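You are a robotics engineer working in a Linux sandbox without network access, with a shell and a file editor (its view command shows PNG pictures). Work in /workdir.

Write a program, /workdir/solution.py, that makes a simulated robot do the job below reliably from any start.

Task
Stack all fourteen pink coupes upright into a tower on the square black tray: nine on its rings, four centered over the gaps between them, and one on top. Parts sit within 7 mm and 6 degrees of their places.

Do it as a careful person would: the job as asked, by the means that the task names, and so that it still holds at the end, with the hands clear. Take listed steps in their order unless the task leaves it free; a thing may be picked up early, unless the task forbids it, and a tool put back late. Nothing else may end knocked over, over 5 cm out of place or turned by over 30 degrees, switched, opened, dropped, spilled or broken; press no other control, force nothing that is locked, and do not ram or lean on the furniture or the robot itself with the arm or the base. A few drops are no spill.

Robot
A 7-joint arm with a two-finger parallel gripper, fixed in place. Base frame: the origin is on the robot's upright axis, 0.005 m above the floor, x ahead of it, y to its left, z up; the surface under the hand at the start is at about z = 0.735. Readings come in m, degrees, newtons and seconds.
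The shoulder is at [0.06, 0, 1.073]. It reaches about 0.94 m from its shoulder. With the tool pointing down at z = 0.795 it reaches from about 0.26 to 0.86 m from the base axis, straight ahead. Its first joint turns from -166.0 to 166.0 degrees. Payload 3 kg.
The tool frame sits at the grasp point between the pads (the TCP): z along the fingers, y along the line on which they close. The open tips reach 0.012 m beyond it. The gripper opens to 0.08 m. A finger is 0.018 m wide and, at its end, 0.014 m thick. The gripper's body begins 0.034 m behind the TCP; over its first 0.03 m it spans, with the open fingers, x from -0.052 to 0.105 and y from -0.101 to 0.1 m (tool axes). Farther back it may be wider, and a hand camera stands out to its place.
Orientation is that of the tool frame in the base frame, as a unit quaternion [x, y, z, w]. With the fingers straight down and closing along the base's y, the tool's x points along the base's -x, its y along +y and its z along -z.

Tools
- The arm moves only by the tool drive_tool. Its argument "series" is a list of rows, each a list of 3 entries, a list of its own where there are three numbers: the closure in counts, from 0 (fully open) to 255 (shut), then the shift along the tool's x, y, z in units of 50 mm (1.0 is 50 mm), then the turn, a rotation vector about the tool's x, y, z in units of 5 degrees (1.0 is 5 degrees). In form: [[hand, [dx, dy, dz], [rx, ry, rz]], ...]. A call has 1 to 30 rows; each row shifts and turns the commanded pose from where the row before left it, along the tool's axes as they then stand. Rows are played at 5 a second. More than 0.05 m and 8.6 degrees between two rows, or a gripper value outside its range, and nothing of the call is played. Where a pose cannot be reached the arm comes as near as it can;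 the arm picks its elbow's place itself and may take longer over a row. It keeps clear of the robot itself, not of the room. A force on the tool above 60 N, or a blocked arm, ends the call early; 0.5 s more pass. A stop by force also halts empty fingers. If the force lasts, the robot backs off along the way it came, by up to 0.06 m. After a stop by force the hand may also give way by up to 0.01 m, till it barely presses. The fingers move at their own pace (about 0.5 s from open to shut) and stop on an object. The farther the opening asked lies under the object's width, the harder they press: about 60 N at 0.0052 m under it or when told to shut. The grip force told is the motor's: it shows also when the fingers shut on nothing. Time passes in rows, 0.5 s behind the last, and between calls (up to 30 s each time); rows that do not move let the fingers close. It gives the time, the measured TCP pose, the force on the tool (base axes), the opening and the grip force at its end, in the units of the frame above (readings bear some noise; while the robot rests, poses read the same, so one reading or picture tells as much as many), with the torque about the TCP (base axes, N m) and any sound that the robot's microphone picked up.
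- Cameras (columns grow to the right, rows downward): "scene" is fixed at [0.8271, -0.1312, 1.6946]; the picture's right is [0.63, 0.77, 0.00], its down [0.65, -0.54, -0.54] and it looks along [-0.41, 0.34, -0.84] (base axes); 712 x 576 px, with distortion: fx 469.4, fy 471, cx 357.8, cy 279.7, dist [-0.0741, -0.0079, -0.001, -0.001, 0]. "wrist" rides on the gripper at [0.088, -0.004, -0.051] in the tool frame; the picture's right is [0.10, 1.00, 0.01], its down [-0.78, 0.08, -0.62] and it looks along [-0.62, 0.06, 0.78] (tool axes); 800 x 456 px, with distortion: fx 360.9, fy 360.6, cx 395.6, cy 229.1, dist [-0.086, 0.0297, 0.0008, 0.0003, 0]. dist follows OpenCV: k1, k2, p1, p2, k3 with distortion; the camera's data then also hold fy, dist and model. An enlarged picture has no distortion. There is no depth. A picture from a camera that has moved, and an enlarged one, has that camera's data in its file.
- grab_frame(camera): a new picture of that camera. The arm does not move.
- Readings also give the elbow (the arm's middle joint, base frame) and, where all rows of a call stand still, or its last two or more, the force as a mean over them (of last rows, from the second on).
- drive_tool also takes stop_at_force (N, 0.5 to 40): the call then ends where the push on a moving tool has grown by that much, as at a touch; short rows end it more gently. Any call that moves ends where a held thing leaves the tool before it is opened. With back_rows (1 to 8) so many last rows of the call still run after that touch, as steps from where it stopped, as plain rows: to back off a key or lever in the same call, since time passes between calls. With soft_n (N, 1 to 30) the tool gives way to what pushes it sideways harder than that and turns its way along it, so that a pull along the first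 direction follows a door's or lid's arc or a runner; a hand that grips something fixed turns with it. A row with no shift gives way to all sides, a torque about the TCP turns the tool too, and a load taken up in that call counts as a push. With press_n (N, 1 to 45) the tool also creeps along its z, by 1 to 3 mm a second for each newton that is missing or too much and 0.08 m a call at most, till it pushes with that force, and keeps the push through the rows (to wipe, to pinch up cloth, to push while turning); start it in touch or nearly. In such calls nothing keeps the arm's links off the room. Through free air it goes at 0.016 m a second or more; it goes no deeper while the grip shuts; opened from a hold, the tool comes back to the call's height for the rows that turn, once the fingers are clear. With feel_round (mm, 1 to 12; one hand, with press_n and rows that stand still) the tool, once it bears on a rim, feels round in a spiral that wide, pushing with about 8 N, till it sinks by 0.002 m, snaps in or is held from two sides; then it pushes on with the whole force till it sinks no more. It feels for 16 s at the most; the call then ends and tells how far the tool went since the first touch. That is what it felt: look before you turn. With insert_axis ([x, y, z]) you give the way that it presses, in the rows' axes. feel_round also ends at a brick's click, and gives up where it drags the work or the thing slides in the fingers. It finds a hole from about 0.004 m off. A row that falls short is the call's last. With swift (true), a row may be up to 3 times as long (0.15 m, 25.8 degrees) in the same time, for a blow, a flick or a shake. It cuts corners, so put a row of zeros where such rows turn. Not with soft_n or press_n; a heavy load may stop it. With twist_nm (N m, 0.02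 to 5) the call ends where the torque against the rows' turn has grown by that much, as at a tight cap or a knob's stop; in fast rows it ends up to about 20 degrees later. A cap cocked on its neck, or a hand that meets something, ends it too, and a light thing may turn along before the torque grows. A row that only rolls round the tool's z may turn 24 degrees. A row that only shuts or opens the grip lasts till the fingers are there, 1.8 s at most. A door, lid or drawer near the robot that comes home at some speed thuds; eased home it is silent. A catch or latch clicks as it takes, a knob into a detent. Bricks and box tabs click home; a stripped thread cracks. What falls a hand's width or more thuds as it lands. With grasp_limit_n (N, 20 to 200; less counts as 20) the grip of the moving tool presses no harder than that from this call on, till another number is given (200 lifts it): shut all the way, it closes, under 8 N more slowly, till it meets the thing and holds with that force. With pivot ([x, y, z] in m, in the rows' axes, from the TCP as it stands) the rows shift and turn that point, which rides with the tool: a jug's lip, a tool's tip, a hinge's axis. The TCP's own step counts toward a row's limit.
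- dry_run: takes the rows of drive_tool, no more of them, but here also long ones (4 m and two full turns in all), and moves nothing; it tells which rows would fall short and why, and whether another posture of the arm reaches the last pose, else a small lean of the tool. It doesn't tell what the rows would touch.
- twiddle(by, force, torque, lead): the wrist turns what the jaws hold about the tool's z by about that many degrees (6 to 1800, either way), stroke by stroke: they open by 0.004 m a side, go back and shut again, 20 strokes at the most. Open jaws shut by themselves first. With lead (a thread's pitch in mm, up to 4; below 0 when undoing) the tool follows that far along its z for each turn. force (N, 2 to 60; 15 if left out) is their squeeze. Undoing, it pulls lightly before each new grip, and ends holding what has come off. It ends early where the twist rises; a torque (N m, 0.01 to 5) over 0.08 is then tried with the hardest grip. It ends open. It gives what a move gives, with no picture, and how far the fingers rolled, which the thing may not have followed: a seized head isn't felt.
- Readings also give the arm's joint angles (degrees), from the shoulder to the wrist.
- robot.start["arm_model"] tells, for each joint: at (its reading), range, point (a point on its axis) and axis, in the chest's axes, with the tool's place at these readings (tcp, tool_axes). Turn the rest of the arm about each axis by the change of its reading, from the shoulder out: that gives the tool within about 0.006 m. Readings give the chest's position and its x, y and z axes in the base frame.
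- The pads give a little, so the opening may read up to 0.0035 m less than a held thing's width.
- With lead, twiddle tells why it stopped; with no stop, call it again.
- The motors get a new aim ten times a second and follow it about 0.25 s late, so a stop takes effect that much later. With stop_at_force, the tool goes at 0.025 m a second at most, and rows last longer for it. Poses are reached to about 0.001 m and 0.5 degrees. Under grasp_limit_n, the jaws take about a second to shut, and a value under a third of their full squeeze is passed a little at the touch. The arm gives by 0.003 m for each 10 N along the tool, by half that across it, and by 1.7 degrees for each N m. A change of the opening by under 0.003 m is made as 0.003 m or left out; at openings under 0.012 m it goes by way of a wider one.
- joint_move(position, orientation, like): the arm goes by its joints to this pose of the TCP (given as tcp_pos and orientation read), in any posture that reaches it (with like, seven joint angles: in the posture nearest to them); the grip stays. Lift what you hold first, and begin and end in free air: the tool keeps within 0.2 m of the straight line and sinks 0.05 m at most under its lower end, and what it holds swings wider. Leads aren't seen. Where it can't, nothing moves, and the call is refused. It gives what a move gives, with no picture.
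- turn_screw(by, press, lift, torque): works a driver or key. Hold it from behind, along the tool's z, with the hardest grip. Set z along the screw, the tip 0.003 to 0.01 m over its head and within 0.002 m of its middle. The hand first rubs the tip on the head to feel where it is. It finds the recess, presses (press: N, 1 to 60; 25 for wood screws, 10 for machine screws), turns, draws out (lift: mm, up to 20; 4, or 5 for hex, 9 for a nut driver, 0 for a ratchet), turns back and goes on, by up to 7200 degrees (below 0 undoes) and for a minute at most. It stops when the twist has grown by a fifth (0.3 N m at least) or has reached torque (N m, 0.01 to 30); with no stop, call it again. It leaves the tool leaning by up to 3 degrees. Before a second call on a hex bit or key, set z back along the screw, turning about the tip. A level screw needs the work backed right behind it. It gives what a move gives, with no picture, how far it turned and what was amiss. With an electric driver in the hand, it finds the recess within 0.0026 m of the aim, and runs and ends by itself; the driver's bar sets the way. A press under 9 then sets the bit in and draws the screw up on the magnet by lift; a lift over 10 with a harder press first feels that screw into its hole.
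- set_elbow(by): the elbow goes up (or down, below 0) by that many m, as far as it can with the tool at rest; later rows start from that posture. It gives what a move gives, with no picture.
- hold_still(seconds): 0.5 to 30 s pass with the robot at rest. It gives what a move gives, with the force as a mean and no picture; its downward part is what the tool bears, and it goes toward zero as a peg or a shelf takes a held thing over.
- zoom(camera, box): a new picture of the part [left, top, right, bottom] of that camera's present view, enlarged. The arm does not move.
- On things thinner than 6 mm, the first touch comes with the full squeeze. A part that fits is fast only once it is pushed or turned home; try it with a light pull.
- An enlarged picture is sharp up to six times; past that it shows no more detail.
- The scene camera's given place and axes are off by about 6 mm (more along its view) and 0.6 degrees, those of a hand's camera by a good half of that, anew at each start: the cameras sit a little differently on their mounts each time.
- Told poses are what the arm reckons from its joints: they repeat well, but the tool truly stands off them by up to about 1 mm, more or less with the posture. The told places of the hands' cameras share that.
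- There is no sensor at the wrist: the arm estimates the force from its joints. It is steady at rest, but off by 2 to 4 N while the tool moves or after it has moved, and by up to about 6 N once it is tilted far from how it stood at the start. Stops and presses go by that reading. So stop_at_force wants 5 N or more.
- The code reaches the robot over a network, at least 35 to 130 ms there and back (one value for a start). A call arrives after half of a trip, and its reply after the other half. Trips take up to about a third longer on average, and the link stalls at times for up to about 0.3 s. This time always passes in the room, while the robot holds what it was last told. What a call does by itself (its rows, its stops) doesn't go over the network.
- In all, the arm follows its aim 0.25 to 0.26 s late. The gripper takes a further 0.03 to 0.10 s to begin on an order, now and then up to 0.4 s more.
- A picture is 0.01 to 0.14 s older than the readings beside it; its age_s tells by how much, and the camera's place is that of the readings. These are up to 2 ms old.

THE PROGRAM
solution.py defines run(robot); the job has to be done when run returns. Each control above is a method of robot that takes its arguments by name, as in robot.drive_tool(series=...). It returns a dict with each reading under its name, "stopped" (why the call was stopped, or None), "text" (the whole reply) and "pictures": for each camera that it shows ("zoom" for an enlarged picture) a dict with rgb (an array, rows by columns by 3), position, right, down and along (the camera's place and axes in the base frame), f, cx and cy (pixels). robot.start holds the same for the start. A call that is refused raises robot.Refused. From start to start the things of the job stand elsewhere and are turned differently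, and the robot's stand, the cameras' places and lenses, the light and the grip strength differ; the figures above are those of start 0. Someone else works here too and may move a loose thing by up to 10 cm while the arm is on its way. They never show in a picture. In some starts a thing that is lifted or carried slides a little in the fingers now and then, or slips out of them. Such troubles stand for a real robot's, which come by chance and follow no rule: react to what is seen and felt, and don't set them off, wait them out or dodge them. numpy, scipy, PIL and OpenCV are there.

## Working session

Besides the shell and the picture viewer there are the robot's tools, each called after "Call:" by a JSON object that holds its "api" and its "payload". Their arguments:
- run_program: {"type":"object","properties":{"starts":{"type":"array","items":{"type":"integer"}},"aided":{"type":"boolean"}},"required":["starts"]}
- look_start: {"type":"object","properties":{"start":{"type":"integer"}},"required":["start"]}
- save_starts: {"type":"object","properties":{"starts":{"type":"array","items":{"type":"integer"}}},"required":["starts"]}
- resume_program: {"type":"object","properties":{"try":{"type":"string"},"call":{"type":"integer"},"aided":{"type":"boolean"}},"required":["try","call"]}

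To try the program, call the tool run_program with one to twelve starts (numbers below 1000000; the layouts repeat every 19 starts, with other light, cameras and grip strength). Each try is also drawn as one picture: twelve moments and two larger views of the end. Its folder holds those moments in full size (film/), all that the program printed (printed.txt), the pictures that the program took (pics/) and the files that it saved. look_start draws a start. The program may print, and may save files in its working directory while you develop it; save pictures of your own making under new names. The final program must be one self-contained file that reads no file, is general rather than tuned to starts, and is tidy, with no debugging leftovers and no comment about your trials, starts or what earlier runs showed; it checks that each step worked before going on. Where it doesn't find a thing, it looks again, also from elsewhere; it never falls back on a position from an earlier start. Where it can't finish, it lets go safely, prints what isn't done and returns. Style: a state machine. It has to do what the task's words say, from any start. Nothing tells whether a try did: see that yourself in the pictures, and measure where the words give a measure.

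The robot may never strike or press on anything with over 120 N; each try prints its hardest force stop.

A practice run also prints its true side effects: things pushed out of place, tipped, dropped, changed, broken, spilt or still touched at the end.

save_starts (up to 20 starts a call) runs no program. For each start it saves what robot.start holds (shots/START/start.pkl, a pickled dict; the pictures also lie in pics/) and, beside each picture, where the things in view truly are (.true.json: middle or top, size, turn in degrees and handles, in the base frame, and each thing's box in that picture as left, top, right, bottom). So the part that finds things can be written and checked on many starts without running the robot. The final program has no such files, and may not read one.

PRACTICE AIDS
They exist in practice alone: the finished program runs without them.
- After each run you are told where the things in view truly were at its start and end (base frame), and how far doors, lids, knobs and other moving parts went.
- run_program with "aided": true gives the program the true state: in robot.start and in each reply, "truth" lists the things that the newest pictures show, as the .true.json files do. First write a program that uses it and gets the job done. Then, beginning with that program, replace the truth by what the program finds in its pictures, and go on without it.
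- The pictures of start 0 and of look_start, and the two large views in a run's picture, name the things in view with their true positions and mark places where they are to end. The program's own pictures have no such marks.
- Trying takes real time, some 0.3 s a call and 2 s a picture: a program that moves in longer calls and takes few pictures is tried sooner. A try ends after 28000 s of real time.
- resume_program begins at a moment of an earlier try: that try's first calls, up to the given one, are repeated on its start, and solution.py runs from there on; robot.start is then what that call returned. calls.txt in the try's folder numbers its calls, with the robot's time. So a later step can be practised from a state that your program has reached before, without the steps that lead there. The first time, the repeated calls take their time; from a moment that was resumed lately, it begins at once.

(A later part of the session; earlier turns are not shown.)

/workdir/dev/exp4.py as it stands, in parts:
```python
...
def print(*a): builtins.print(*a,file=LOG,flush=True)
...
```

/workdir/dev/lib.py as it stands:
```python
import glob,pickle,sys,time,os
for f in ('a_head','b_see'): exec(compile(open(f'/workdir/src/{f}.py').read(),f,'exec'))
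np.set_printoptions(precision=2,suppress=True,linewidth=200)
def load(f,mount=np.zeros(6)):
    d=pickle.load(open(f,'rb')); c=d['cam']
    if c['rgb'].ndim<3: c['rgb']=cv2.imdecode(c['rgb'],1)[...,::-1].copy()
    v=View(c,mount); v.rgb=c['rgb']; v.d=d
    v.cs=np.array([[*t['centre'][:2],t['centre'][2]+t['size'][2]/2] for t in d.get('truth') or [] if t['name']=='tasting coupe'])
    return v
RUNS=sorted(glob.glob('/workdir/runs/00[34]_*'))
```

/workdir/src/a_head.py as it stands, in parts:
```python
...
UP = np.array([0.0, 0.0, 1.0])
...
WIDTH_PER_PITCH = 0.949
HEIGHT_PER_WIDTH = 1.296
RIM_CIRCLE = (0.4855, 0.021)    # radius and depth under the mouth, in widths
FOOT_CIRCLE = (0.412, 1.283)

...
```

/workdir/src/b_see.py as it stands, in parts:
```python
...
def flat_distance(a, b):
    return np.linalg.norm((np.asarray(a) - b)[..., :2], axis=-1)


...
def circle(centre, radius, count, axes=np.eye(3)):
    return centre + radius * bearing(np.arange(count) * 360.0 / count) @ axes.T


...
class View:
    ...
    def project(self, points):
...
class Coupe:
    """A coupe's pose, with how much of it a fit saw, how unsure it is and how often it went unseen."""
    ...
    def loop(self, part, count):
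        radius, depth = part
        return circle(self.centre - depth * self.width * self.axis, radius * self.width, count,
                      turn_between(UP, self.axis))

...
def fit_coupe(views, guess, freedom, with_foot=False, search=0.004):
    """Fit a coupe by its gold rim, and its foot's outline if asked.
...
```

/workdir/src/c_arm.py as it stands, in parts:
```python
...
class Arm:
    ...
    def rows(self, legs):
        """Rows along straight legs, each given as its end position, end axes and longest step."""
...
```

```bash
cd /workdir/dev && cat aided1.py; nproc; free -g; df -h /workdir
```

```text
import numpy as np, pickle, cv2
from scipy.spatial.transform import Rotation as Rot
import builtins
LOG=open('log.txt','w')
def print(*a): builtins.print(*a,file=LOG,flush=True)
UP=np.array([0,0,1.])
DOWN=np.diag([-1.,1.,-1.])
def attitude(yaw,lean=0):
    return Rot.from_euler('ZY',[yaw,-lean],degrees=True).as_matrix()@DOWN
def wrap(a,low=-180): return (a-low)%360+low
def heading(R): return np.degrees(np.arctan2(-R[0,1],R[1,1]))
def grid(xs,ys,zs): return np.stack(np.meshgrid(xs,ys,zs),-1).reshape(-1,3)
class Arm:
    def __init__(s,robot):
        s.robot=robot; s.closure=0; s.note(robot.start); s.n=0; s.truth=robot.start['truth']
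        m=robot.start['arm_model']; P=np.array(m['point'])
        s.shoulder=P[1]+robot.start['chest position']
        s.span=np.linalg.norm(P[3]-P[1])+np.linalg.norm(P[5]-P[3])
        off=np.array(m['tcp'])-P[5]; s.along=off@np.array(m['axis'][6]); s.across=np.sqrt(off@off-s.along**2)
        s.camera=s.R.T@(robot.start['pictures']['wrist']['position']-s.p)
        w=robot.start['pictures']['wrist']; g=w['along']-0.16*w['down']; s.gaze=s.R.T@g/np.linalg.norm(g)
        print(s.span,s.along,s.across)
    def note(s,r):
        s.r=r; s.p=np.array(r['tcp_pos'],float); s.R=Rot.from_quat(r['orientation']).as_matrix()
        return r
    def az(s,p): return np.degrees(np.arctan2(p[1]-s.shoulder[1],p[0]-s.shoulder[0]))
    def twist(s,p,R): return wrap(heading(R)-s.az(p),-135)
    def spare(s,p,R):
        v=p-s.along*R[:,2]-s.shoulder; a=v@R[:,2]
        return s.span-np.hypot(a,np.sqrt(v@v-a*a)-s.across)
    def move(s,*legs,tag='',**kw):
        rows=[];p,R=s.p,s.R
        for q,Q,step in legs:
            Q=R if Q is None else Q
            y0=s.twist(p,R)+s.az(p); y1=s.twist(q,Q)+s.az(q)
            t0=Rot.from_matrix(attitude(y0).T@R).as_rotvec(); t1=Rot.from_matrix(attitude(y1).T@Q).as_rotvec()
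            n=int(max(1,np.ceil(np.linalg.norm(q-p)/step),np.ceil((abs(y1-y0)+np.degrees(np.linalg.norm(t1-t0)))/8)))
            d=(q-p)/n
            for f in np.arange(1,n+1)/n:
                N=attitude(y0+f*(y1-y0))@Rot.from_rotvec(t0+f*(t1-t0)).as_matrix()
                rows.append([s.closure,(R.T@d/.05).tolist(),(Rot.from_matrix(R.T@N).as_rotvec(degrees=True)/5).tolist()]); R=N
            p=q
        for i in range(0,len(rows),30):
            r=s.note(s.robot.drive_tool(series=rows[i:i+30],**kw))
            if r['stopped']: break
        er=Rot.from_matrix(s.R@R.T).as_rotvec(degrees=True)
        extra=[l for l in r['text'].split('\n') if l.split(':')[0] not in ('time_s','tcp_pos','orientation','ft_force','mean force','ft_torque','opening','gripper_force','joint angles','elbow','chest position','chest axes') and not l.startswith('joints allow')]
        print(tag,'t',r['time_s'],'err',((s.p-p)*1000).round(1),er.round(1),'F',r['ft_force'],'op',r['opening'],r['gripper_force'],extra, s.near(r))
        return r
    def near(s,r):
        return [(((np.array(t['centre'])-s.p)*1000).round(0).tolist(),t['tilt']) for t in r['truth'] if t['name']=='tasting coupe' and np.linalg.norm((np.array(t['centre'])-s.p)[:2])<0.025]
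    def jaws(s,w): s.closure=int(np.clip(round(255*(1-w/.08)),0,255))
    def pic(s,tag,cam='wrist'):
        r=s.robot.grab_frame(camera=cam); s.n+=1
        c=dict(r['pictures'][cam]); c['rgb']=cv2.imencode('.jpg',c['rgb'][...,::-1],[cv2.IMWRITE_JPEG_QUALITY,98,cv2.IMWRITE_JPEG_SAMPLING_FACTOR,cv2.IMWRITE_JPEG_SAMPLING_FACTOR_444])[1]
        pickle.dump(dict(cam=c,p=s.p,R=s.R,truth=r['truth'],opening=s.r['opening']),open('f%03d_%s.pkl'%(s.n,tag),'wb'))
        return r['truth']
    def view(s,T,yaw,lean,height):
        R=attitude(yaw,lean); g=R@s.gaze; c=R@s.camera
        d=(T[2]-height-c[2])/g[2]
        return T-d*g-c,R
def hand_points(w,cam):
    L=np.linspace
    tip=grid(L(-.009,.009,5),w/2+L(0,.015,5),[.012,-.008])
    up=grid(L(-.0105,.0105,3),w/2+L(0,.027,4),[-.012,-.025])
    f=np.vstack([tip,up]); f=np.vstack([f,f*[1,-1,1]])
    body=grid(L(-.032,.032,5),L(-.104,.104,15),[-.036,-.1])
    back=grid([-.052],L(-.025,.025,3),[-.034,-.1])
    camb=grid(L(.04,cam[0]+.022,6),cam[1]+L(-.026,.026,4),[cam[2]+.017,-.1])
    a=np.radians(np.arange(0,360,10)); wr=np.stack([.09*np.cos(a),.09*np.sin(a),a*0-.1],1)
    return f,np.vstack([body,back,camb,wr])
def clearance(P,obs):
    if len(obs)==0: return 1.
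    obs=np.array(obs)
    dr=np.linalg.norm(P[:,None,:2]-obs[None,:,:2],axis=2)-obs[:,3]; dz=P[:,None,2]-obs[:,2]
    return (np.hypot(np.maximum(dr,0),np.maximum(dz,0))+np.minimum(np.maximum(dr,dz),0)).min()
def run(robot):
    a=Arm(robot); T=robot.start['truth']
    top=lambda t: np.array([*t['centre'][:2],t['foot_top_z'][1]])
    tray=[t for t in T if t['name']=='square drip tray'][0]
    c0=[t for t in T if t['name']=='tasting coupe'][0]; D,H=c0['size'][0],c0['size'][2]
    cs=[top(t) for t in T if t['name']=='tasting coupe']; print(len(cs))
    z0=tray['foot_top_z'][0]+.0035; tc=np.array([*tray['centre'][:2],z0]); pitch=tray['size'][0]*.0568/.206
    a.move((np.array([*a.p[:2],max(a.p[2],z0+.25)]),None,.05))
    for tw,lean in ((0,25),(-75,0),(0,0),(0,-28),(75,0),(150,-10)):
        a.move((*a.view(tc,a.az(tc)+tw,lean,z0+.23),.05),tag='cal'); a.pic('cal')
    P=np.array(cs)
    for side in (1,-1):
        g=P[[side*(a.az(p)-a.az(tc))>0 for p in P]]; m=g.mean(0)
        for tw in (35*side,0,-35*side):
            a.move((*a.view(m+.05*np.array([*m[:2],0])/np.hypot(*m[:2]),a.az(m)+tw,5,z0+.33),.05),tag='sur'); a.pic('sur')
    a.pic('scene','scene')
    slots=[(0,0,0),(0,1,0),(1,0,0),(-1,0,0),(0,-1,0),(1,1,0),(-1,1,0),(1,-1,0),(-1,-1,0),(.5,.5,1),(-.5,.5,1),(.5,-.5,1),(-.5,-.5,1),(0,0,2)]
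    placed=[]
    hp=hand_points(D+.012,a.camera); hq=hand_points(D+.008,a.camera)
    def best(c,obs,h,leans,post):
        out=[]
        for lean in leans:
            for tw in range(-100,190,5):
                R=attitude(a.az(c)+tw,lean); p=c-.003*UP
                if a.spare(p,R)<.012 or a.spare(p+.04*UP,R)<.012: continue
                cf=clearance(h[0]@R.T+p,obs); cb=clearance(h[1]@R.T+p,obs)
                out.append((min(cf,.008)*1000+min(cb-.008,0)*1000-abs(lean)*.1-abs(wrap(a.az(c)+tw-45))*post,tw,lean,cf,cb))
        return max(out) if out else (-99,0,0,0,0)
    def slot(k):
        i,j,t=slots[k]; r=Rot.from_euler('z',tray['yaw'],degrees=True).apply([i*pitch,j*pitch,0])
        return np.array([*tray['centre'][:2],z0+(t+1)*H])+r
    k=0
    def aftermath():
        robot.hold_still(seconds=2)
        for t in a.pic('lost'):
            if t['name']=='tasting coupe': print('   ',t['centre'],t['tilt'])
        a.jaws(.08); a.move((np.array([*a.p[:2],z0+.28]),None,.04)); a.pic('lost')
        for t in a.pic('lostscene','scene'):
            if t['name']=='tasting coupe' and t['tilt']>3: print('  tipped ',t)
    for it in range(18):
        if k==14 or not cs: break
        opts=[]
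        for i,c in enumerate(cs):
            obs=[[*o,D/2] for j,o in enumerate(cs) if j!=i and np.linalg.norm(o-c)<.2]+[[*o,D/2] for o in placed]
            b=best(c,obs,hp,(0,) if a.spare(c,attitude(0))>.014 else (8,16,24,30),.04)
            opts.append((b[0]-np.hypot(*c[:2])*2,i,b))
        _,i,b=max(opts); c=cs.pop(i); R=attitude(a.az(c)+b[1],b[2]); print('PICK',k,c,np.round(b,4))
        zt=max(z0+.2,max([o[2] for o in placed]+[0])+.04)
        a.jaws(D+.012)
        a.move((np.array([*a.p[:2],max(a.p[2],zt)]),None,.04),(np.array([*c[:2],zt]),R,.05),(c+.07*UP,R,.03),tag='hover')
        tr=a.pic('hover'); n=min([top(t) for t in tr if t['name']=='tasting coupe'],key=lambda p:np.linalg.norm(p-c))
        if np.linalg.norm(n-c)>.003:
            print('MOVED',c,n)
            al=[top(t) for t in tr if t['name']=='tasting coupe']
            cs+=[p for p in al if min(np.linalg.norm(p-o) for o in cs+placed+[UP])>.008]; continue
        a.move((c+.02*UP,R,.02),tag='low')
        a.move((c-.003*UP,R,.008),tag='down')
        a.jaws(0); a.move((a.p,a.R,1),tag='shut',grasp_limit_n=20)
        g=slot(k); b2=best(g,[[*o,D/2] for o in placed+cs],hq,(b[2],),.005); Q=attitude(a.az(g)+b2[1],b2[2]); print('PLACE',np.round(b2,4))
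        zt=max(z0+.2,max([o[2] for o in placed]+[0])+H+.025)
        r=a.move((np.array([*a.p[:2],zt]),None,.025),tag='lift')
        if not r['stopped']: r=a.move((np.array([*g[:2],zt]),Q,.04),tag='carry')
        if r['stopped'] or r['opening']<.03:
            print('LOST'); aftermath(); continue
        tr=a.pic('held')
        for t in tr:
            if t['name']=='square drip tray' and np.linalg.norm(np.array(t['centre'])-tray['centre'])>.002:
                print('TRAYMOVED',t); tray=t; g=slot(k); a.move((np.array([*g[:2],zt]),Q,.04))
        a.move((np.array([*g[:2],zt-.01]),Q,.02),(g+.008*UP,Q,.02),tag='lower')
        a.move((g-.010*UP,Q,.002),tag='touch',stop_at_force=5)
        a.jaws(D+.008); a.move((a.p,a.R,1),tag='open')
        a.move((a.p+.02*UP,None,.01),(a.p+.08*UP,None,.03),tag='up')
        tr=a.pic('check'); t=min([t for t in tr if t['name']=='tasting coupe'],key=lambda t:np.linalg.norm(top(t)-g))
        print('RESULT',k,((top(t)-g)*1000).round(1),t['tilt'])
        placed.append(g); k+=1
    a.move((a.p+.05*UP,None,.03)); a.move((*a.view(tc+H*1.5*UP,a.az(tc),15,a.p[2]),.04)); a.pic('end'); a.pic('endscene','scene')
2
               total        used        free      shared  buff/cache   available
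Mem:               3           0           3           0           0           3
Swap:              0           0           0
Filesystem      Size  Used Avail Use% Mounted on
/dev/vda        252G  2.6G   79G   4% /
```

View /workdir/start0/pics/000_scene.png

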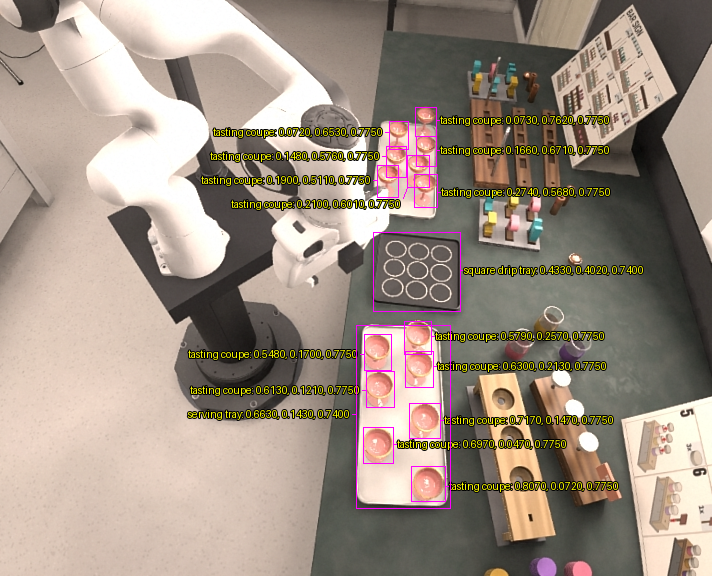

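```bash
cd /workdir && ls runs runs/008_start26 runs/008_start26/pics | head -150; cat runs/008_start26/log.txt | cut -c1-250
```

```text
runs:
002_start0
003_start1
003_start12
003_start7
004_start10
004_start11
004_start13
004_start14
004_start16
004_start2
004_start3
004_start4
004_start5
004_start6
004_start8
004_start9
005_start11
005_start3
005_start5
006_start3
006_start5
006_start8
007_start3
007_start5
008_start20
008_start26
008_start31
008_start32
008_start33
008_start35

runs/008_start26:
cal.pkl
calls.txt
f001_cal.pkl
f002_cal.pkl
f003_cal.pkl
f004_cal.pkl
f005_cal.pkl
f006_cal.pkl
f007_cal.pkl
f008_sur.pkl
f009_sur.pkl
f010_sur.pkl
f011_sur.pkl
f012_sur.pkl
f013_sur.pkl
f014_sur.pkl
f015_hover.pkl
f016_low.pkl
f017_shut.pkl
f018_held.pkl
f019_hover.pkl
f020_low.pkl
f021_shut.pkl
f022_held.pkl
f023_hover.pkl
f024_low.pkl
f025_shut.pkl
f026_held.pkl
f027_hover.pkl
f028_low.pkl
f029_shut.pkl
f030_held.pkl
f031_after.pkl
f032_after.pkl
f033_after.pkl
f034_after.pkl
f035_after.pkl
f036_after.pkl
f037_after.pkl
film
film.png
final.pkl
log.txt
pics
printed.txt
solution.py

runs/008_start26/pics:
000_scene.json
000_scene.png
000_wrist.json
000_wrist.png
004_wrist.json
004_wrist.png
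006_wrist.json
006_wrist.png
009_wrist.json
009_wrist.png
012_wrist.json
012_wrist.png
014_wrist.json
014_wrist.png
017_wrist.json
017_wrist.png
019_wrist.json
019_wrist.png
027_wrist.json
027_wrist.png
029_wrist.json
029_wrist.png
031_wrist.json
031_wrist.png
034_wrist.json
034_wrist.png
036_wrist.json
036_wrist.png
038_wrist.json
038_wrist.png
042_wrist.json
042_wrist.png
049_wrist.json
049_wrist.png
052_wrist.json
052_wrist.png
055_wrist.json
055_wrist.png
057_wrist.json
057_wrist.png
064_wrist.json
064_wrist.png
066_wrist.json
066_wrist.png
070_wrist.json
070_wrist.png
072_wrist.json
072_wrist.png
078_wrist.json
078_wrist.png
080_wrist.json
080_wrist.png
084_wrist.json
084_wrist.png
086_wrist.json
086_wrist.png
093_wrist.json
093_wrist.png
095_wrist.json
095_wrist.png
099_wrist.json
099_wrist.png
101_wrist.json
101_wrist.png
110_wrist.json
110_wrist.png
112_wrist.json
112_wrist.png
114_wrist.json
cal [34.8, -28.2, 24.3, 144.8, 12.6, 61.9, 4.1] None False
cal [23.8, -25.5, 7.6, 144.8, 3.7, 60.6, -17.5] None False
cal [16.6, -2.4, 29.9, 137.4, 1.7, 44.6, 88.9] None False
cal [21.3, -2.0, 25.2, 137.0, 1.1, 45.1, -90.8] None False
CAL [-0.00043869  0.00043262  0.00070288  0.00077469 -0.0044362  -0.00146177] Tray(centre=array([0.41340091, 0.34889724, 0.73270238]), yaw=np.float64(48.95969610229538), pitch=np.float64(0.061241100942080254))
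cal [22.6, 14.8, 20.8, 138.2, -11.0, 28.0, -69.0] None False
cal [45.1, 13.8, -0.4, 138.2, 0.3, 28.0, 73.2] None False
cal [40.5, 22.9, 3.5, 137.0, -4.1, 20.2, 43.6] None False
CAL [-0.00063041 -0.02871234  0.04372268 -0.00365724 -0.00320936 -0.00105967] Tray(centre=array([0.41343392, 0.34886497, 0.68305359]), yaw=np.float64(48.96705803714073), pitch=np.float64(0.06102521681924197))
CAL [-0.0011191   0.00266742 -0.00415115 -0.00341639 -0.00315027 -0.00011634] Tray(centre=array([0.41343847, 0.34881932, 0.7403    ]), yaw=np.float64(48.9132980239869), pitch=np.float64(0.06101391104359081))
TOUCH 57.25 5.31 [-0.4, -1.2, 1.3] 0.2773 [0.99, 0.95, 1.0, 0.97, 0.97, 1.0, 0.93]
sur [14.6, -3.0, -19.0, 117.2, -1.5, 60.8, 3.9] None False
sur [22.6, -3.3, -9.2, 117.8, -1.0, 60.2, 3.5] None False
sur [30.7, -3.1, 0.5, 117.6, 0.0, 60.4, 2.5] None False
sur [38.9, -2.9, 10.1, 117.4, 0.3, 60.6, 2.8] None False
sur [47.1, -3.4, 19.8, 117.6, 0.9, 60.7, 2.1] None False
sur [55.3, -3.9, 29.4, 118.1, 1.9, 60.1, 1.3] None False
sur [93.2, -3.2, 9.7, 117.5, 0.5, 60.5, 2.2] None False
{'stopped': None, 'text': 'would fall short: row 7, 8, 9, 10, 11, 12, 13, 14, 15, 16, 17, 18, 19 (row 7: the arm is stretched; short by 0.004 m and 0.0 degrees; no clear posture reaches the last pose from here)', 'would fall short': 'row 7, 8, 9, 10,
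{'stopped': None, 'text': 'every row is in reach', 'every row is in reach': '', 'pictures': {}}
hover [-2.2, 23.7, -0.2, 115.7, 0.2, 40.4, -22.6] None False
low [-2.3, 29.3, -0.1, 115.3, 0.2, 35.4, -22.6] None False
shut [-2.2, 32.5, -0.2, 114.7, 0.3, 32.8, -22.2] None False
held [-2.3, 23.6, -0.1, 115.2, 0.2, 41.3, -22.1] None False
hover [58.4, 44.0, 30.8, 88.2, -25.6, 55.0, 31.8] None False
low [59.7, 48.2, 28.6, 88.2, -27.4, 50.7, 33.2] None False
shut [60.5, 50.9, 27.5, 87.3, -28.4, 49.0, 33.1] None False
held [58.0, 40.2, 31.6, 87.6, -23.2, 58.9, 30.4] None False
hover [6.4, 6.1, 9.3, 142.6, -1.9, 31.6, -67.6] None False
low [7.2, 13.9, 8.0, 142.5, -5.4, 23.7, -64.9] None False
shut [7.8, 17.8, 7.1, 142.0, -7.0, 20.4, -63.8] None False
held [6.7, 12.3, 8.7, 142.6, -4.9, 25.1, -65.4] None False
hover [70.3, 20.8, 2.0, 120.3, -0.9, 38.6, 7.5] None False
low [70.5, 26.8, 1.9, 119.9, -2.0, 33.3, 9.0] None False
shut [70.4, 29.8, 1.8, 119.5, -2.3, 30.7, 9.2] None False
held [70.8, 17.0, 1.6, 119.3, -1.0, 43.6, 8.2] None False
after [7.3, -3.3, -12.1, 117.5, -1.4, 60.9, 3.4] None False
after [15.8, -2.9, -2.5, 117.5, -0.6, 60.4, 3.1] None False
after [24.2, -2.9, 6.9, 117.1, 0.1, 60.8, 2.7] None False
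after [32.7, -3.2, 16.2, 117.6, 0.8, 60.3, 2.4] None False
after [41.2, -3.5, 25.6, 117.8, 1.4, 60.4, 1.7] None False
after [49.6, -3.6, 35.0, 117.3, 1.8, 60.9, 1.2] None False
after [96.4, -3.1, 6.6, 117.4, 0.4, 60.4, 2.6] None False
FALLEN [([0.132, 0.653, 0.767], 86)]
```

```bash
cd /workdir/dev && cat >> lib.py <<'EOF'
R8=sorted(glob.glob('/workdir/runs/008_*'))
def draw(im,v,pts,col=(0,255,0),r=0):
    for p in v.project(np.asarray(pts)):
        if abs(p).max()<5000: cv2.circle(im,(int(round(p[0])),int(round(p[1]))),r,col,-1)
def sheet(ims,cols,w,out='/workdir/dev/m.png'):
    ims=[cv2.resize(im,(w,int(im.shape[0]*w/im.shape[1])),interpolation=cv2.INTER_AREA) for im in ims]; rows=[]
    for i in range(0,len(ims),cols):
        a=ims[i:i+cols];h=max(x.shape[0] for x in a)
        a=[np.pad(x,((0,h-x.shape[0]),(0,0),(0,0))) for x in a]
        while len(a)<cols:a.append(a[0]*0)
        rows.append(np.hstack(a))
    cv2.imwrite(out,np.vstack(rows)[...,::-1])
EOF
cat > t4.py <<'EOF'
from lib import *
ims=[]
for r in R8:
    mount,tc,yaw,pitch=pickle.load(open(r+'/cal.pkl','rb'))
    D=pitch*WIDTH_PER_PITCH
    f=sorted(glob.glob(r+'/f*_held.pkl'))[0]
    v=load(f,mount); p=v.d['p']
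    t=[t for t in v.d['truth'] if t['name']=='tasting coupe'][0]
    print(r,D,t['size'],t.keys())
    g=Coupe(p+.005*UP,UP,D)
    im=v.rgb.copy(); draw(im,v,g.loop(RIM_CIRCLE,60),r=1); draw(im,v,g.loop(FOOT_CIRCLE,40),(0,0,255),1); ims.append(im)
sheet(ims,2,760)
EOF
python3 t4.py
```

```text
/workdir/runs/008_start20 0.060147345296877104 [0.06, 0.06, 0.078] dict_keys(['name', 'centre', 'size', 'yaw', 'tilt', 'foot_top_z'])
/workdir/runs/008_start26 0.05790220158036768 [0.058, 0.058, 0.075] dict_keys(['name', 'centre', 'size', 'yaw', 'tilt', 'foot_top_z'])
/workdir/runs/008_start31 0.060338389790097736 [0.06, 0.06, 0.078] dict_keys(['name', 'centre', 'size', 'yaw', 'tilt', 'foot_top_z'])
/workdir/runs/008_start32 0.061366562013548 [0.062, 0.062, 0.08] dict_keys(['name', 'centre', 'size', 'yaw', 'tilt', 'foot_top_z'])
/workdir/runs/008_start33 0.06145430236658881 [0.062, 0.062, 0.08] dict_keys(['name', 'centre', 'size', 'yaw', 'tilt', 'foot_top_z'])
/workdir/runs/008_start35 0.055780028992616755 [0.056, 0.056, 0.072] dict_keys(['name', 'centre', 'size', 'yaw', 'tilt', 'foot_top_z'])
```

View /workdir/dev/m.png

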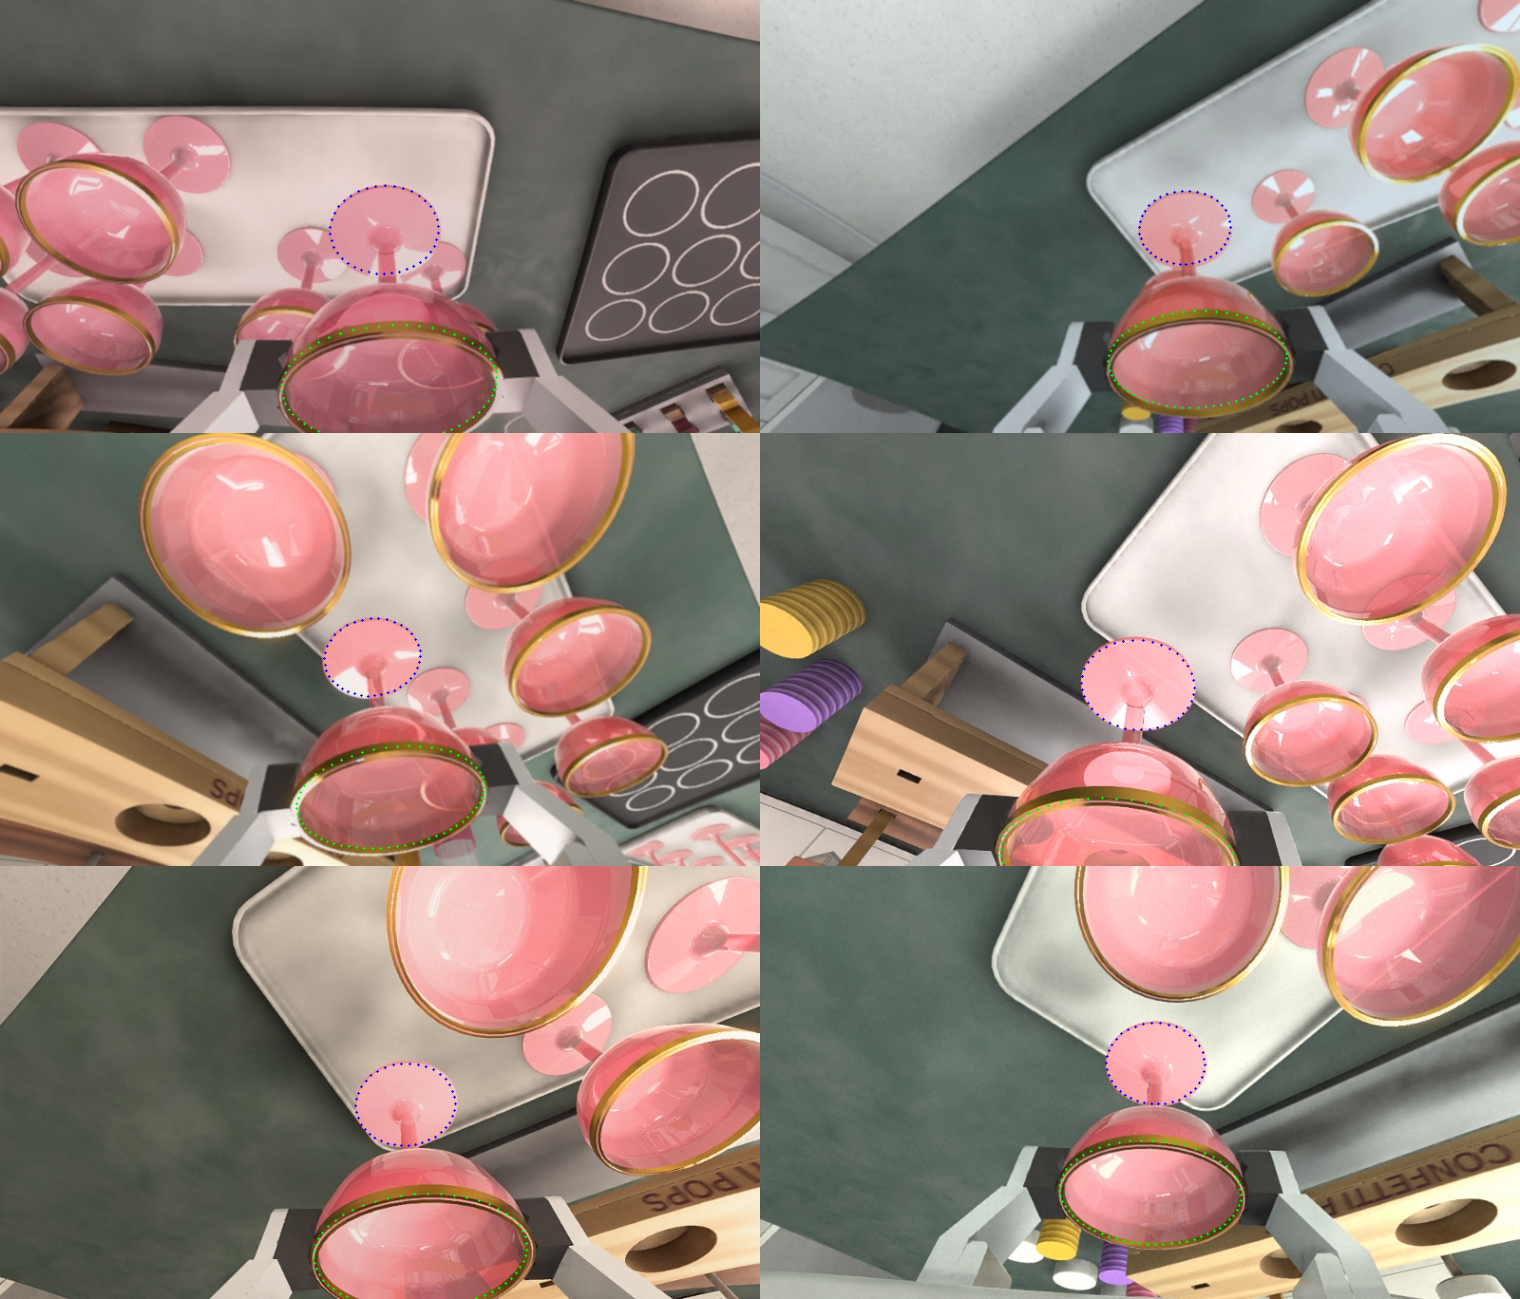

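```bash
cd /workdir/dev && cat > t5.py <<'EOF'
import lib
from lib import *
data=[]
for r in R8:
    mount,tc,yaw,pitch=pickle.load(open(r+'/cal.pkl','rb'))
    D=pitch*WIDTH_PER_PITCH
    for tag in ('hover','low','shut','held'):
        for f in sorted(glob.glob(r+f'/f*_{tag}.pkl')):
            v=load(f,mount); p=v.d['p']
            ts=[t for t in v.d['truth'] if t['name']=='tasting coupe']
            t=min(ts,key=lambda t:flat_distance(np.array(t['centre']),p))
            c=np.array([*t['centre'][:2],(t['foot_top_z'][1]+t['centre'][2]+t['size'][2]/2)/2])
            data.append((r[-2:],tag,v,c,D,t['tilt'],tc[2]))
def ev(verbose=True):
    for tag,fr,foot in (('hover',2,0),('hover',3,0),('hover',3,1),('low',2,0),('low',3,0),('low',3,1),('low',5,1),('shut',3,1),('shut',5,1),('held',3,1),('held',5,0),('held',5,1)):
        E=[]
        for r,tg,v,c,D,tl,z in data:
            if tg!=tag: continue
            f=fit_coupe([v],Coupe(c+(np.random.randn(3)*.001*[1,1,fr>2]),UP,D),fr,foot)
            R=v.d['R']
            E.append([*((f.centre-c)@R*1000),*((f.foot-c+HEIGHT_PER_WIDTH*D*UP)@R*1000),*np.degrees(f.axis@R)[:2],f.share])
        E=np.array(E); print(tag,fr,foot,len(E),'mean',E.mean(0),'sd',E.std(0),'min share',E[:,-1].min().round(2))
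ev()
print([ round((c[2]-z-HEIGHT_PER_WIDTH*D)*1000,1) for r,tg,v,c,D,tl,z in data if tg=='hover'][::4])
EOF
python3 t5.py
```

```text
hover 2 0 24 mean [ 0.16  0.16  0.    0.16  0.16  0.   -0.04  0.02  0.86] sd [0.81 0.54 0.   0.81 0.54 0.   0.18 0.2  0.08] min share 0.72
hover 3 0 24 mean [ 0.49  0.14 -0.46  0.49  0.14 -0.46 -0.04  0.02  0.86] sd [0.51 0.5  0.86 0.51 0.5  0.86 0.18 0.2  0.09] min share 0.69
hover 3 1 24 mean [ 0.8   0.1  -0.91  0.8   0.1  -0.91 -0.04  0.02  0.71] sd [0.65 0.51 0.7  0.65 0.51 0.7  0.18 0.2  0.06] min share 0.56
low 2 0 24 mean [ 0.36  0.16 -0.    0.36  0.16 -0.   -0.   -0.03  0.86] sd [0.79 0.44 0.   0.79 0.44 0.   0.18 0.17 0.16] min share 0.54
low 3 0 24 mean [ 1.05  0.19 -0.84  1.05  0.19 -0.84 -0.   -0.03  0.91] sd [0.57 0.43 0.79 0.57 0.43 0.79 0.18 0.17 0.06] min share 0.82
low 3 1 24 mean [ 0.98  0.19 -0.84  0.98  0.19 -0.84 -0.   -0.03  0.79] sd [0.57 0.39 0.73 0.57 0.39 0.73 0.18 0.17 0.07] min share 0.65
low 5 1 24 mean [ 0.9   0.2  -0.7   0.46  0.24 -0.7   0.32 -0.06  0.79] sd [0.55 0.42 0.72 0.87 0.57 0.72 0.42 0.35 0.07] min share 0.66
shut 3 1 24 mean [ 0.62  0.03 -0.42  0.62  0.03 -0.42 -0.04 -0.16  0.81] sd [1.04 0.53 0.82 1.04 0.53 0.82 0.33 0.36 0.07] min share 0.68
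shut 5 1 24 mean [ 0.7   0.08 -0.54 -0.21  0.2  -0.55  0.64 -0.24  0.84] sd [0.72 0.52 0.8  0.81 0.61 0.79 0.87 0.51 0.08] min share 0.68
held 3 1 24 mean [ 1.16  0.04 -0.68  1.16  0.04 -0.68  0.07 -0.05  0.76] sd [0.67 0.45 0.76 0.67 0.45 0.76 0.15 0.18 0.07] min share 0.62
held 5 0 24 mean [ 0.09  0.01 -0.03 -1.16  0.43 -0.05  1.   -0.35  0.91] sd [0.99 0.76 0.95 0.73 1.25 0.96 0.52 0.76 0.08] min share 0.69
held 5 1 24 mean [ 1.51 -0.08 -1.06  0.91  0.23 -1.07  0.52 -0.27  0.83] sd [1.24 0.63 1.19 0.95 0.55 1.19 0.5  0.55 0.07] min share 0.67
[np.float64(0.0), np.float64(-0.1), np.float64(1.2), np.float64(0.4), np.float64(1.0), np.float64(1.2)]
```

```bash
cd /workdir/dev && sed -i 's/^ev()$/for rc,fc in (((.4900,.021),(.416,1.283)),((.4900,.015),(.416,1.283)),((.492,.025),(.418,1.283))):\n    lib.RIM_CIRCLE=rc; lib.FOOT_CIRCLE=fc; print(rc,fc); ev()/' t5.py && python3 t5.py
```

```text
(0.49, 0.021) (0.416, 1.283)
hover 2 0 24 mean [ 0.03  0.16  0.    0.03  0.16  0.   -0.04  0.02  0.82] sd [0.77 0.5  0.   0.77 0.5  0.   0.18 0.2  0.11] min share 0.5
hover 3 0 24 mean [-0.35  0.15  0.69 -0.35  0.15  0.69 -0.04  0.02  0.86] sd [0.53 0.5  0.86 0.53 0.5  0.86 0.18 0.2  0.09] min share 0.69
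hover 3 1 24 mean [ 0.01  0.13  0.19  0.01  0.13  0.19 -0.04  0.02  0.71] sd [0.62 0.51 0.72 0.62 0.51 0.72 0.18 0.2  0.06] min share 0.52
low 2 0 24 mean [ 0.1   0.16 -0.    0.1   0.16 -0.   -0.   -0.03  0.89] sd [0.82 0.44 0.   0.82 0.44 0.   0.18 0.17 0.08] min share 0.69
low 3 0 24 mean [ 0.23  0.19 -0.15  0.23  0.19 -0.15 -0.   -0.03  0.91] sd [0.58 0.43 0.79 0.58 0.43 0.79 0.18 0.17 0.06] min share 0.82
low 3 1 24 mean [ 0.24  0.18 -0.21  0.24  0.18 -0.21 -0.   -0.03  0.81] sd [0.55 0.41 0.72 0.55 0.41 0.72 0.18 0.17 0.06] min share 0.67
low 5 1 24 mean [ 0.19  0.19 -0.12 -0.12  0.22 -0.12  0.23 -0.04  0.8 ] sd [0.56 0.42 0.72 0.86 0.52 0.72 0.41 0.29 0.07] min share 0.66
shut 3 1 24 mean [-0.05  0.03 -0.06 -0.05  0.03 -0.06 -0.04 -0.16  0.84] sd [1.   0.55 0.82 1.   0.55 0.82 0.33 0.36 0.07] min share 0.67
shut 5 1 24 mean [ 0.04  0.06 -0.15 -0.6   0.18 -0.16  0.44 -0.25  0.85] sd [0.67 0.52 0.72 0.74 0.59 0.71 0.83 0.5  0.08] min share 0.69
held 3 1 24 mean [ 0.6   0.08 -0.35  0.6   0.08 -0.35  0.07 -0.05  0.83] sd [0.7  0.42 0.82 0.7  0.42 0.82 0.15 0.18 0.1 ] min share 0.53
held 5 0 24 mean [-0.74  0.01  0.47 -2.01  0.44  0.45  1.01 -0.36  0.92] sd [1.   0.74 0.99 0.76 1.24 1.   0.52 0.76 0.08] min share 0.69
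held 5 1 24 mean [ 0.8  -0.08 -0.59  0.45  0.25 -0.6   0.33 -0.28  0.85] sd [1.04 0.62 1.06 0.87 0.53 1.05 0.42 0.53 0.06] min share 0.67
(0.49, 0.015) (0.416, 1.283)
hover 2 0 24 mean [ 0.26  0.15  0.    0.26  0.15  0.   -0.04  0.02  0.8 ] sd [0.75 0.5  0.   0.75 0.5  0.   0.18 0.2  0.11] min share 0.5
hover 3 0 24 mean [-0.35  0.15  1.05 -0.35  0.15  1.05 -0.04  0.02  0.86] sd [0.53 0.5  0.87 0.53 0.5  0.87 0.18 0.2  0.09] min share 0.69
hover 3 1 24 mean [-0.01  0.12  0.57 -0.01  0.12  0.57 -0.04  0.02  0.71] sd [0.65 0.51 0.7  0.65 0.51 0.7  0.18 0.2  0.06] min share 0.54
low 2 0 24 mean [ 0.42  0.17 -0.    0.42  0.17 -0.   -0.   -0.03  0.88] sd [0.83 0.46 0.   0.83 0.46 0.   0.18 0.17 0.07] min share 0.72
low 3 0 24 mean [ 0.22  0.19  0.2   0.22  0.19  0.2  -0.   -0.03  0.91] sd [0.58 0.43 0.79 0.58 0.43 0.79 0.18 0.17 0.06] min share 0.82
low 3 1 24 mean [ 0.19  0.18  0.18  0.19  0.18  0.18 -0.   -0.03  0.8 ] sd [0.56 0.4  0.73 0.56 0.4  0.73 0.18 0.17 0.06] min share 0.66
low 5 1 24 mean [ 0.11  0.19  0.3  -0.28  0.21  0.3   0.29 -0.04  0.79] sd [0.56 0.42 0.74 0.87 0.54 0.74 0.42 0.31 0.07] min share 0.66
shut 3 1 24 mean [-0.11  0.02  0.33 -0.11  0.02  0.33 -0.04 -0.16  0.84] sd [1.01 0.55 0.82 1.01 0.55 0.82 0.33 0.36 0.08] min share 0.67
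shut 5 1 24 mean [-0.06  0.07  0.25 -0.84  0.2   0.24  0.54 -0.25  0.84] sd [0.68 0.52 0.76 0.77 0.61 0.75 0.84 0.51 0.08] min share 0.69
held 3 1 24 mean [ 0.46  0.06  0.1   0.46  0.06  0.1   0.07 -0.05  0.8 ] sd [0.68 0.42 0.82 0.68 0.42 0.82 0.15 0.18 0.1 ] min share 0.58
held 5 0 24 mean [-0.75  0.02  0.83 -2.01  0.44  0.81  1.   -0.35  0.91] sd [1.01 0.74 1.01 0.75 1.26 1.02 0.53 0.76 0.08] min share 0.69
held 5 1 24 mean [ 0.74 -0.07 -0.21  0.25  0.25 -0.22  0.43 -0.28  0.84] sd [1.15 0.61 1.15 0.94 0.54 1.14 0.46 0.54 0.06] min share 0.68
(0.492, 0.025) (0.418, 1.283)
hover 2 0 24 mean [-0.17  0.15  0.   -0.17  0.15  0.   -0.04  0.02  0.81] sd [0.76 0.5  0.   0.76 0.5  0.   0.18 0.2  0.11] min share 0.5
hover 3 0 24 mean [-0.73  0.15  0.97 -0.73  0.15  0.97 -0.04  0.02  0.86] sd [0.54 0.51 0.86 0.54 0.51 0.86 0.18 0.2  0.09] min share 0.69
hover 3 1 24 mean [-0.33  0.14  0.44 -0.33  0.14  0.44 -0.04  0.02  0.7 ] sd [0.62 0.51 0.76 0.62 0.51 0.76 0.18 0.2  0.07] min share 0.49
low 2 0 24 mean [-0.21  0.16 -0.   -0.21  0.16 -0.   -0.   -0.03  0.89] sd [0.83 0.45 0.   0.83 0.45 0.   0.18 0.17 0.07] min share 0.71
low 3 0 24 mean [-0.14  0.18 -0.09 -0.14  0.18 -0.09 -0.   -0.03  0.91] sd [0.59 0.43 0.78 0.59 0.43 0.78 0.18 0.17 0.06] min share 0.82
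low 3 1 24 mean [-0.09  0.18 -0.18 -0.09  0.18 -0.18 -0.   -0.03  0.82] sd [0.55 0.41 0.72 0.55 0.41 0.72 0.18 0.17 0.07] min share 0.65
low 5 1 24 mean [-0.04  0.19 -0.18 -0.18  0.21 -0.18  0.1  -0.04  0.81] sd [0.55 0.42 0.7  0.82 0.48 0.7  0.39 0.27 0.07] min share 0.65
shut 3 1 24 mean [-0.3   0.04 -0.16 -0.3   0.04 -0.16 -0.04 -0.16  0.84] sd [0.99 0.55 0.81 0.99 0.55 0.81 0.33 0.36 0.07] min share 0.68
shut 5 1 24 mean [-0.11  0.02 -0.28 -0.48  0.16 -0.28  0.24 -0.26  0.86] sd [0.7  0.53 0.74 0.75 0.57 0.73 0.81 0.51 0.08] min share 0.63
held 3 1 24 mean [ 0.39  0.09 -0.46  0.39  0.09 -0.46  0.07 -0.05  0.82] sd [0.72 0.42 0.88 0.72 0.42 0.88 0.15 0.18 0.1 ] min share 0.51
held 5 0 24 mean [-1.11  0.01  0.46 -2.36  0.43  0.44  1.   -0.35  0.91] sd [1.01 0.74 1.03 0.76 1.25 1.04 0.53 0.76 0.08] min share 0.69
held 5 1 24 mean [ 0.51 -0.09 -0.62  0.34  0.25 -0.63  0.2  -0.29  0.85] sd [0.89 0.61 0.96 0.76 0.52 0.96 0.37 0.53 0.06] min share 0.68
[np.float64(0.0), np.float64(-0.1), np.float64(1.2), np.float64(0.4), np.float64(1.0), np.float64(1.2)]
```

```bash
cd /workdir && for r in runs/00[34]_*; do echo $r $(grep -c MOVED $r/log.txt) $(grep -c TRAYMOVED $r/log.txt) $(grep -c LOST $r/log.txt) $(grep -n -B8 -E '^MOVED|^LOST' $r/log.txt | grep PICK | cut -c1-14 | tr '\n' ' '); done; grep -n -B6 -A14 '^LOST' runs/004_start13/log.txt | cut -c1-260
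```

```text
runs/003_start1
runs/003_start12
runs/003_start7
runs/004_start10 1 0 0 29-PICK 1 [0.0
runs/004_start11 0 0 0
runs/004_start13 0 0 2 42-PICK 2 [0.1 79-PICK 3 [ 0.
runs/004_start14 0 0 0
runs/004_start16 0 0 0
runs/004_start2 0 0 0
runs/004_start3 0 0 0
runs/004_start4 0 0 0
runs/004_start5 0 0 1 146-PICK 10 [0
runs/004_start6 0 0 0
runs/004_start8 1 0 0 55-PICK 3 [0.1
runs/004_start9 0 0 0
44-low t 68.3 err [ 175.9 -132.6   99.7] [ 0.1  0.  -0.7] F [1.8, -0.5, -0.3] op 0.0745 0.0 ['out of reach, approached as far as the arm can: row 1 (row 1: joint 1 at its end (1 is at the shoulder); short by 0.018 m and 0.0 degrees)'] []
45-down t 69.8 err [ 175.1 -132.   122.8] [ 0.1  0.  -0.7] F [2.2, -0.9, -0.5] op 0.0745 0.1 ['out of reach, approached as far as the arm can: row 1 (row 1: joint 1 at its end (1 is at the shoulder); short by 0.007 m and 0.0 degrees)'] []
46-shut t 75.2 err [ 0.1  0.  -0.9] [-0. -0. -0.] F [1.1, -0.6, -0.1] op 0.0 48.7 [] []
47-PLACE [7.7911e+00 5.5000e+01 0.0000e+00 1.0700e-02 3.1000e-02]
48-lift t 76.0 err [-0.2  0.   0.4] [-0. -0. -0.] F [0.6, -0.7, -0.5] op 0.0 48.5 [] []
49-carry t 78.2 err [-1.5 -1.  -0.6] [ 0.5 -0.2 -0.2] F [1.2, 1.3, -1.2] op 0.0 48.6 [] []
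50:LOST
51-    [0.156, 0.672, 0.793] 0
52-    [0.101, 0.604, 0.793] 0
53-    [0.211, 0.616, 0.793] 0
54-    [0.168, 0.515, 0.793] 0
55-    [0.252, 0.532, 0.793] 0
56-    [0.227, 0.457, 0.793] 0
57-    [0.319, 0.476, 0.793] 0
58-    [0.466, 0.331, 0.792] 0
59-    [0.413, 0.296, 0.792] 0
60-    [0.63, 0.057, 0.793] 0
61-    [0.605, -0.03, 0.793] 0
62-    [0.685, 0.002, 0.793] 0
63-    [0.675, -0.095, 0.793] 0
64-    [0.767, -0.036, 0.793] 0
--
80-hover t 103.4 err [ 0.6  0.5 -2.3] [ 0.2 -0.1  0.3] F [1.2, 0.6, -1.5] op 0.0736 0.0 [] [([-1.0, -1.0, -107.0], 0)]
81-low t 104.8 err [0.8 0.8 0.1] [ 0.3 -0.  -0.2] F [1.9, -2.0, 0.5] op 0.0736 0.0 [] [([-1.0, -1.0, -59.0], 0)]
82-down t 105.9 err [-0.5 -0.8  0.1] [-0.1  0.3 -0.2] F [1.8, 1.2, -0.8] op 0.0736 0.0 [] [([1.0, 1.0, -36.0], 0)]
83-shut t 107.7 err [0.  0.1 0. ] [ 0. -0. -0.] F [1.7, 1.1, -0.8] op 0.0598 18.6 [] [([1.0, 1.0, -36.0], 0)]
84-PLACE [7.7867e+00 4.0000e+01 0.0000e+00 9.0000e-03 2.9500e-02]
85-lift t 109.3 err [-0.7  0.5  0.5] [ 0.  -0.4  0.2] F [0.2, -0.3, -1.1] op 0.0508 0.1 ['stopped in row 5: the held thing left the tool; the commanded pose is now the measured one'] []
86:LOST
87-    [0.156, 0.672, 0.793] 0
88-    [0.101, 0.604, 0.793] 0
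89-    [0.211, 0.616, 0.793] 0
90-    [0.252, 0.532, 0.793] 0
91-    [0.319, 0.476, 0.793] 0
92-    [0.466, 0.331, 0.792] 0
93-    [0.413, 0.296, 0.792] 0
94-    [0.63, 0.057, 0.793] 0
95-    [0.451, 0.241, 0.792] 0
96-    [0.685, 0.002, 0.793] 0
97-    [0.654, -0.047, 0.781] 86
98-    [0.767, -0.036, 0.793] 0
99- t 112.9 err [-0.2 -0.1  0.1] [ 0.  -0.  -0.1] F [1.4, -0.2, 0.6] op 0.0796 0.0 [] []
100-  tipped  {'name': 'tasting coupe', 'centre': [0.654, -0.047, 0.781], 'size': [0.062, 0.062, 0.08], 'yaw': 59.0, 'tilt': 86, 'foot_top_z': [0.743, 0.82]}grep: runs/003_start1/log.txt: No such file or directory
grep: runs/003_start1/log.txt: No such file or directory
grep: runs/003_start1/log.txt: No such file or directory
grep: runs/003_start1/log.txt: No such file or directory
grep: runs/003_start12/log.txt: No such file or directory
grep: runs/003_start12/log.txt: No such file or directory
grep: runs/003_start12/log.txt: No such file or directory
grep: runs/003_start12/log.txt: No such file or directory
grep: runs/003_start7/log.txt: No such file or directory
grep: runs/003_start7/log.txt: No such file or directory
grep: runs/003_start7/log.txt: No such file or directory
grep: runs/003_start7/log.txt: No such file or directory
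```

```bash
cd /workdir/dev && sed -i 's/^RIM_CIRCLE = (0.4855, 0.021) /RIM_CIRCLE = (0.489, 0.02)   /; s/^FOOT_CIRCLE = (0.412, 1.283)/FOOT_CIRCLE = (0.418, 1.283)/' ../src/a_head.py && grep CIRCLE ../src/a_head.py && cat > t6.py <<'EOF'
from lib import *
ims=[]
for r in R8:
    fs=sorted(glob.glob(r+'/f*_sur.pkl'))
    for f in fs[4:7]:
        ims.append(load(f).rgb)
sheet(ims,3,620)
EOF
python3 t6.py; python3 - <<'EOF'
import json
for t in json.load(open('/workdir/shots/3/pics/000_scene.true.json')) if True else []:
    print(t)
    break
EOF
ls /workdir/shots/3 /workdir/shots/3/pics
```

```text
RIM_CIRCLE = (0.489, 0.02)      # radius and depth under the mouth, in widths
FOOT_CIRCLE = (0.418, 1.283)
time_s
/workdir/shots/3:
pics
start.pkl

/workdir/shots/3/pics:
000_scene.json
000_scene.png
000_scene.true.json
000_wrist.json
000_wrist.png
000_wrist.true.json
```

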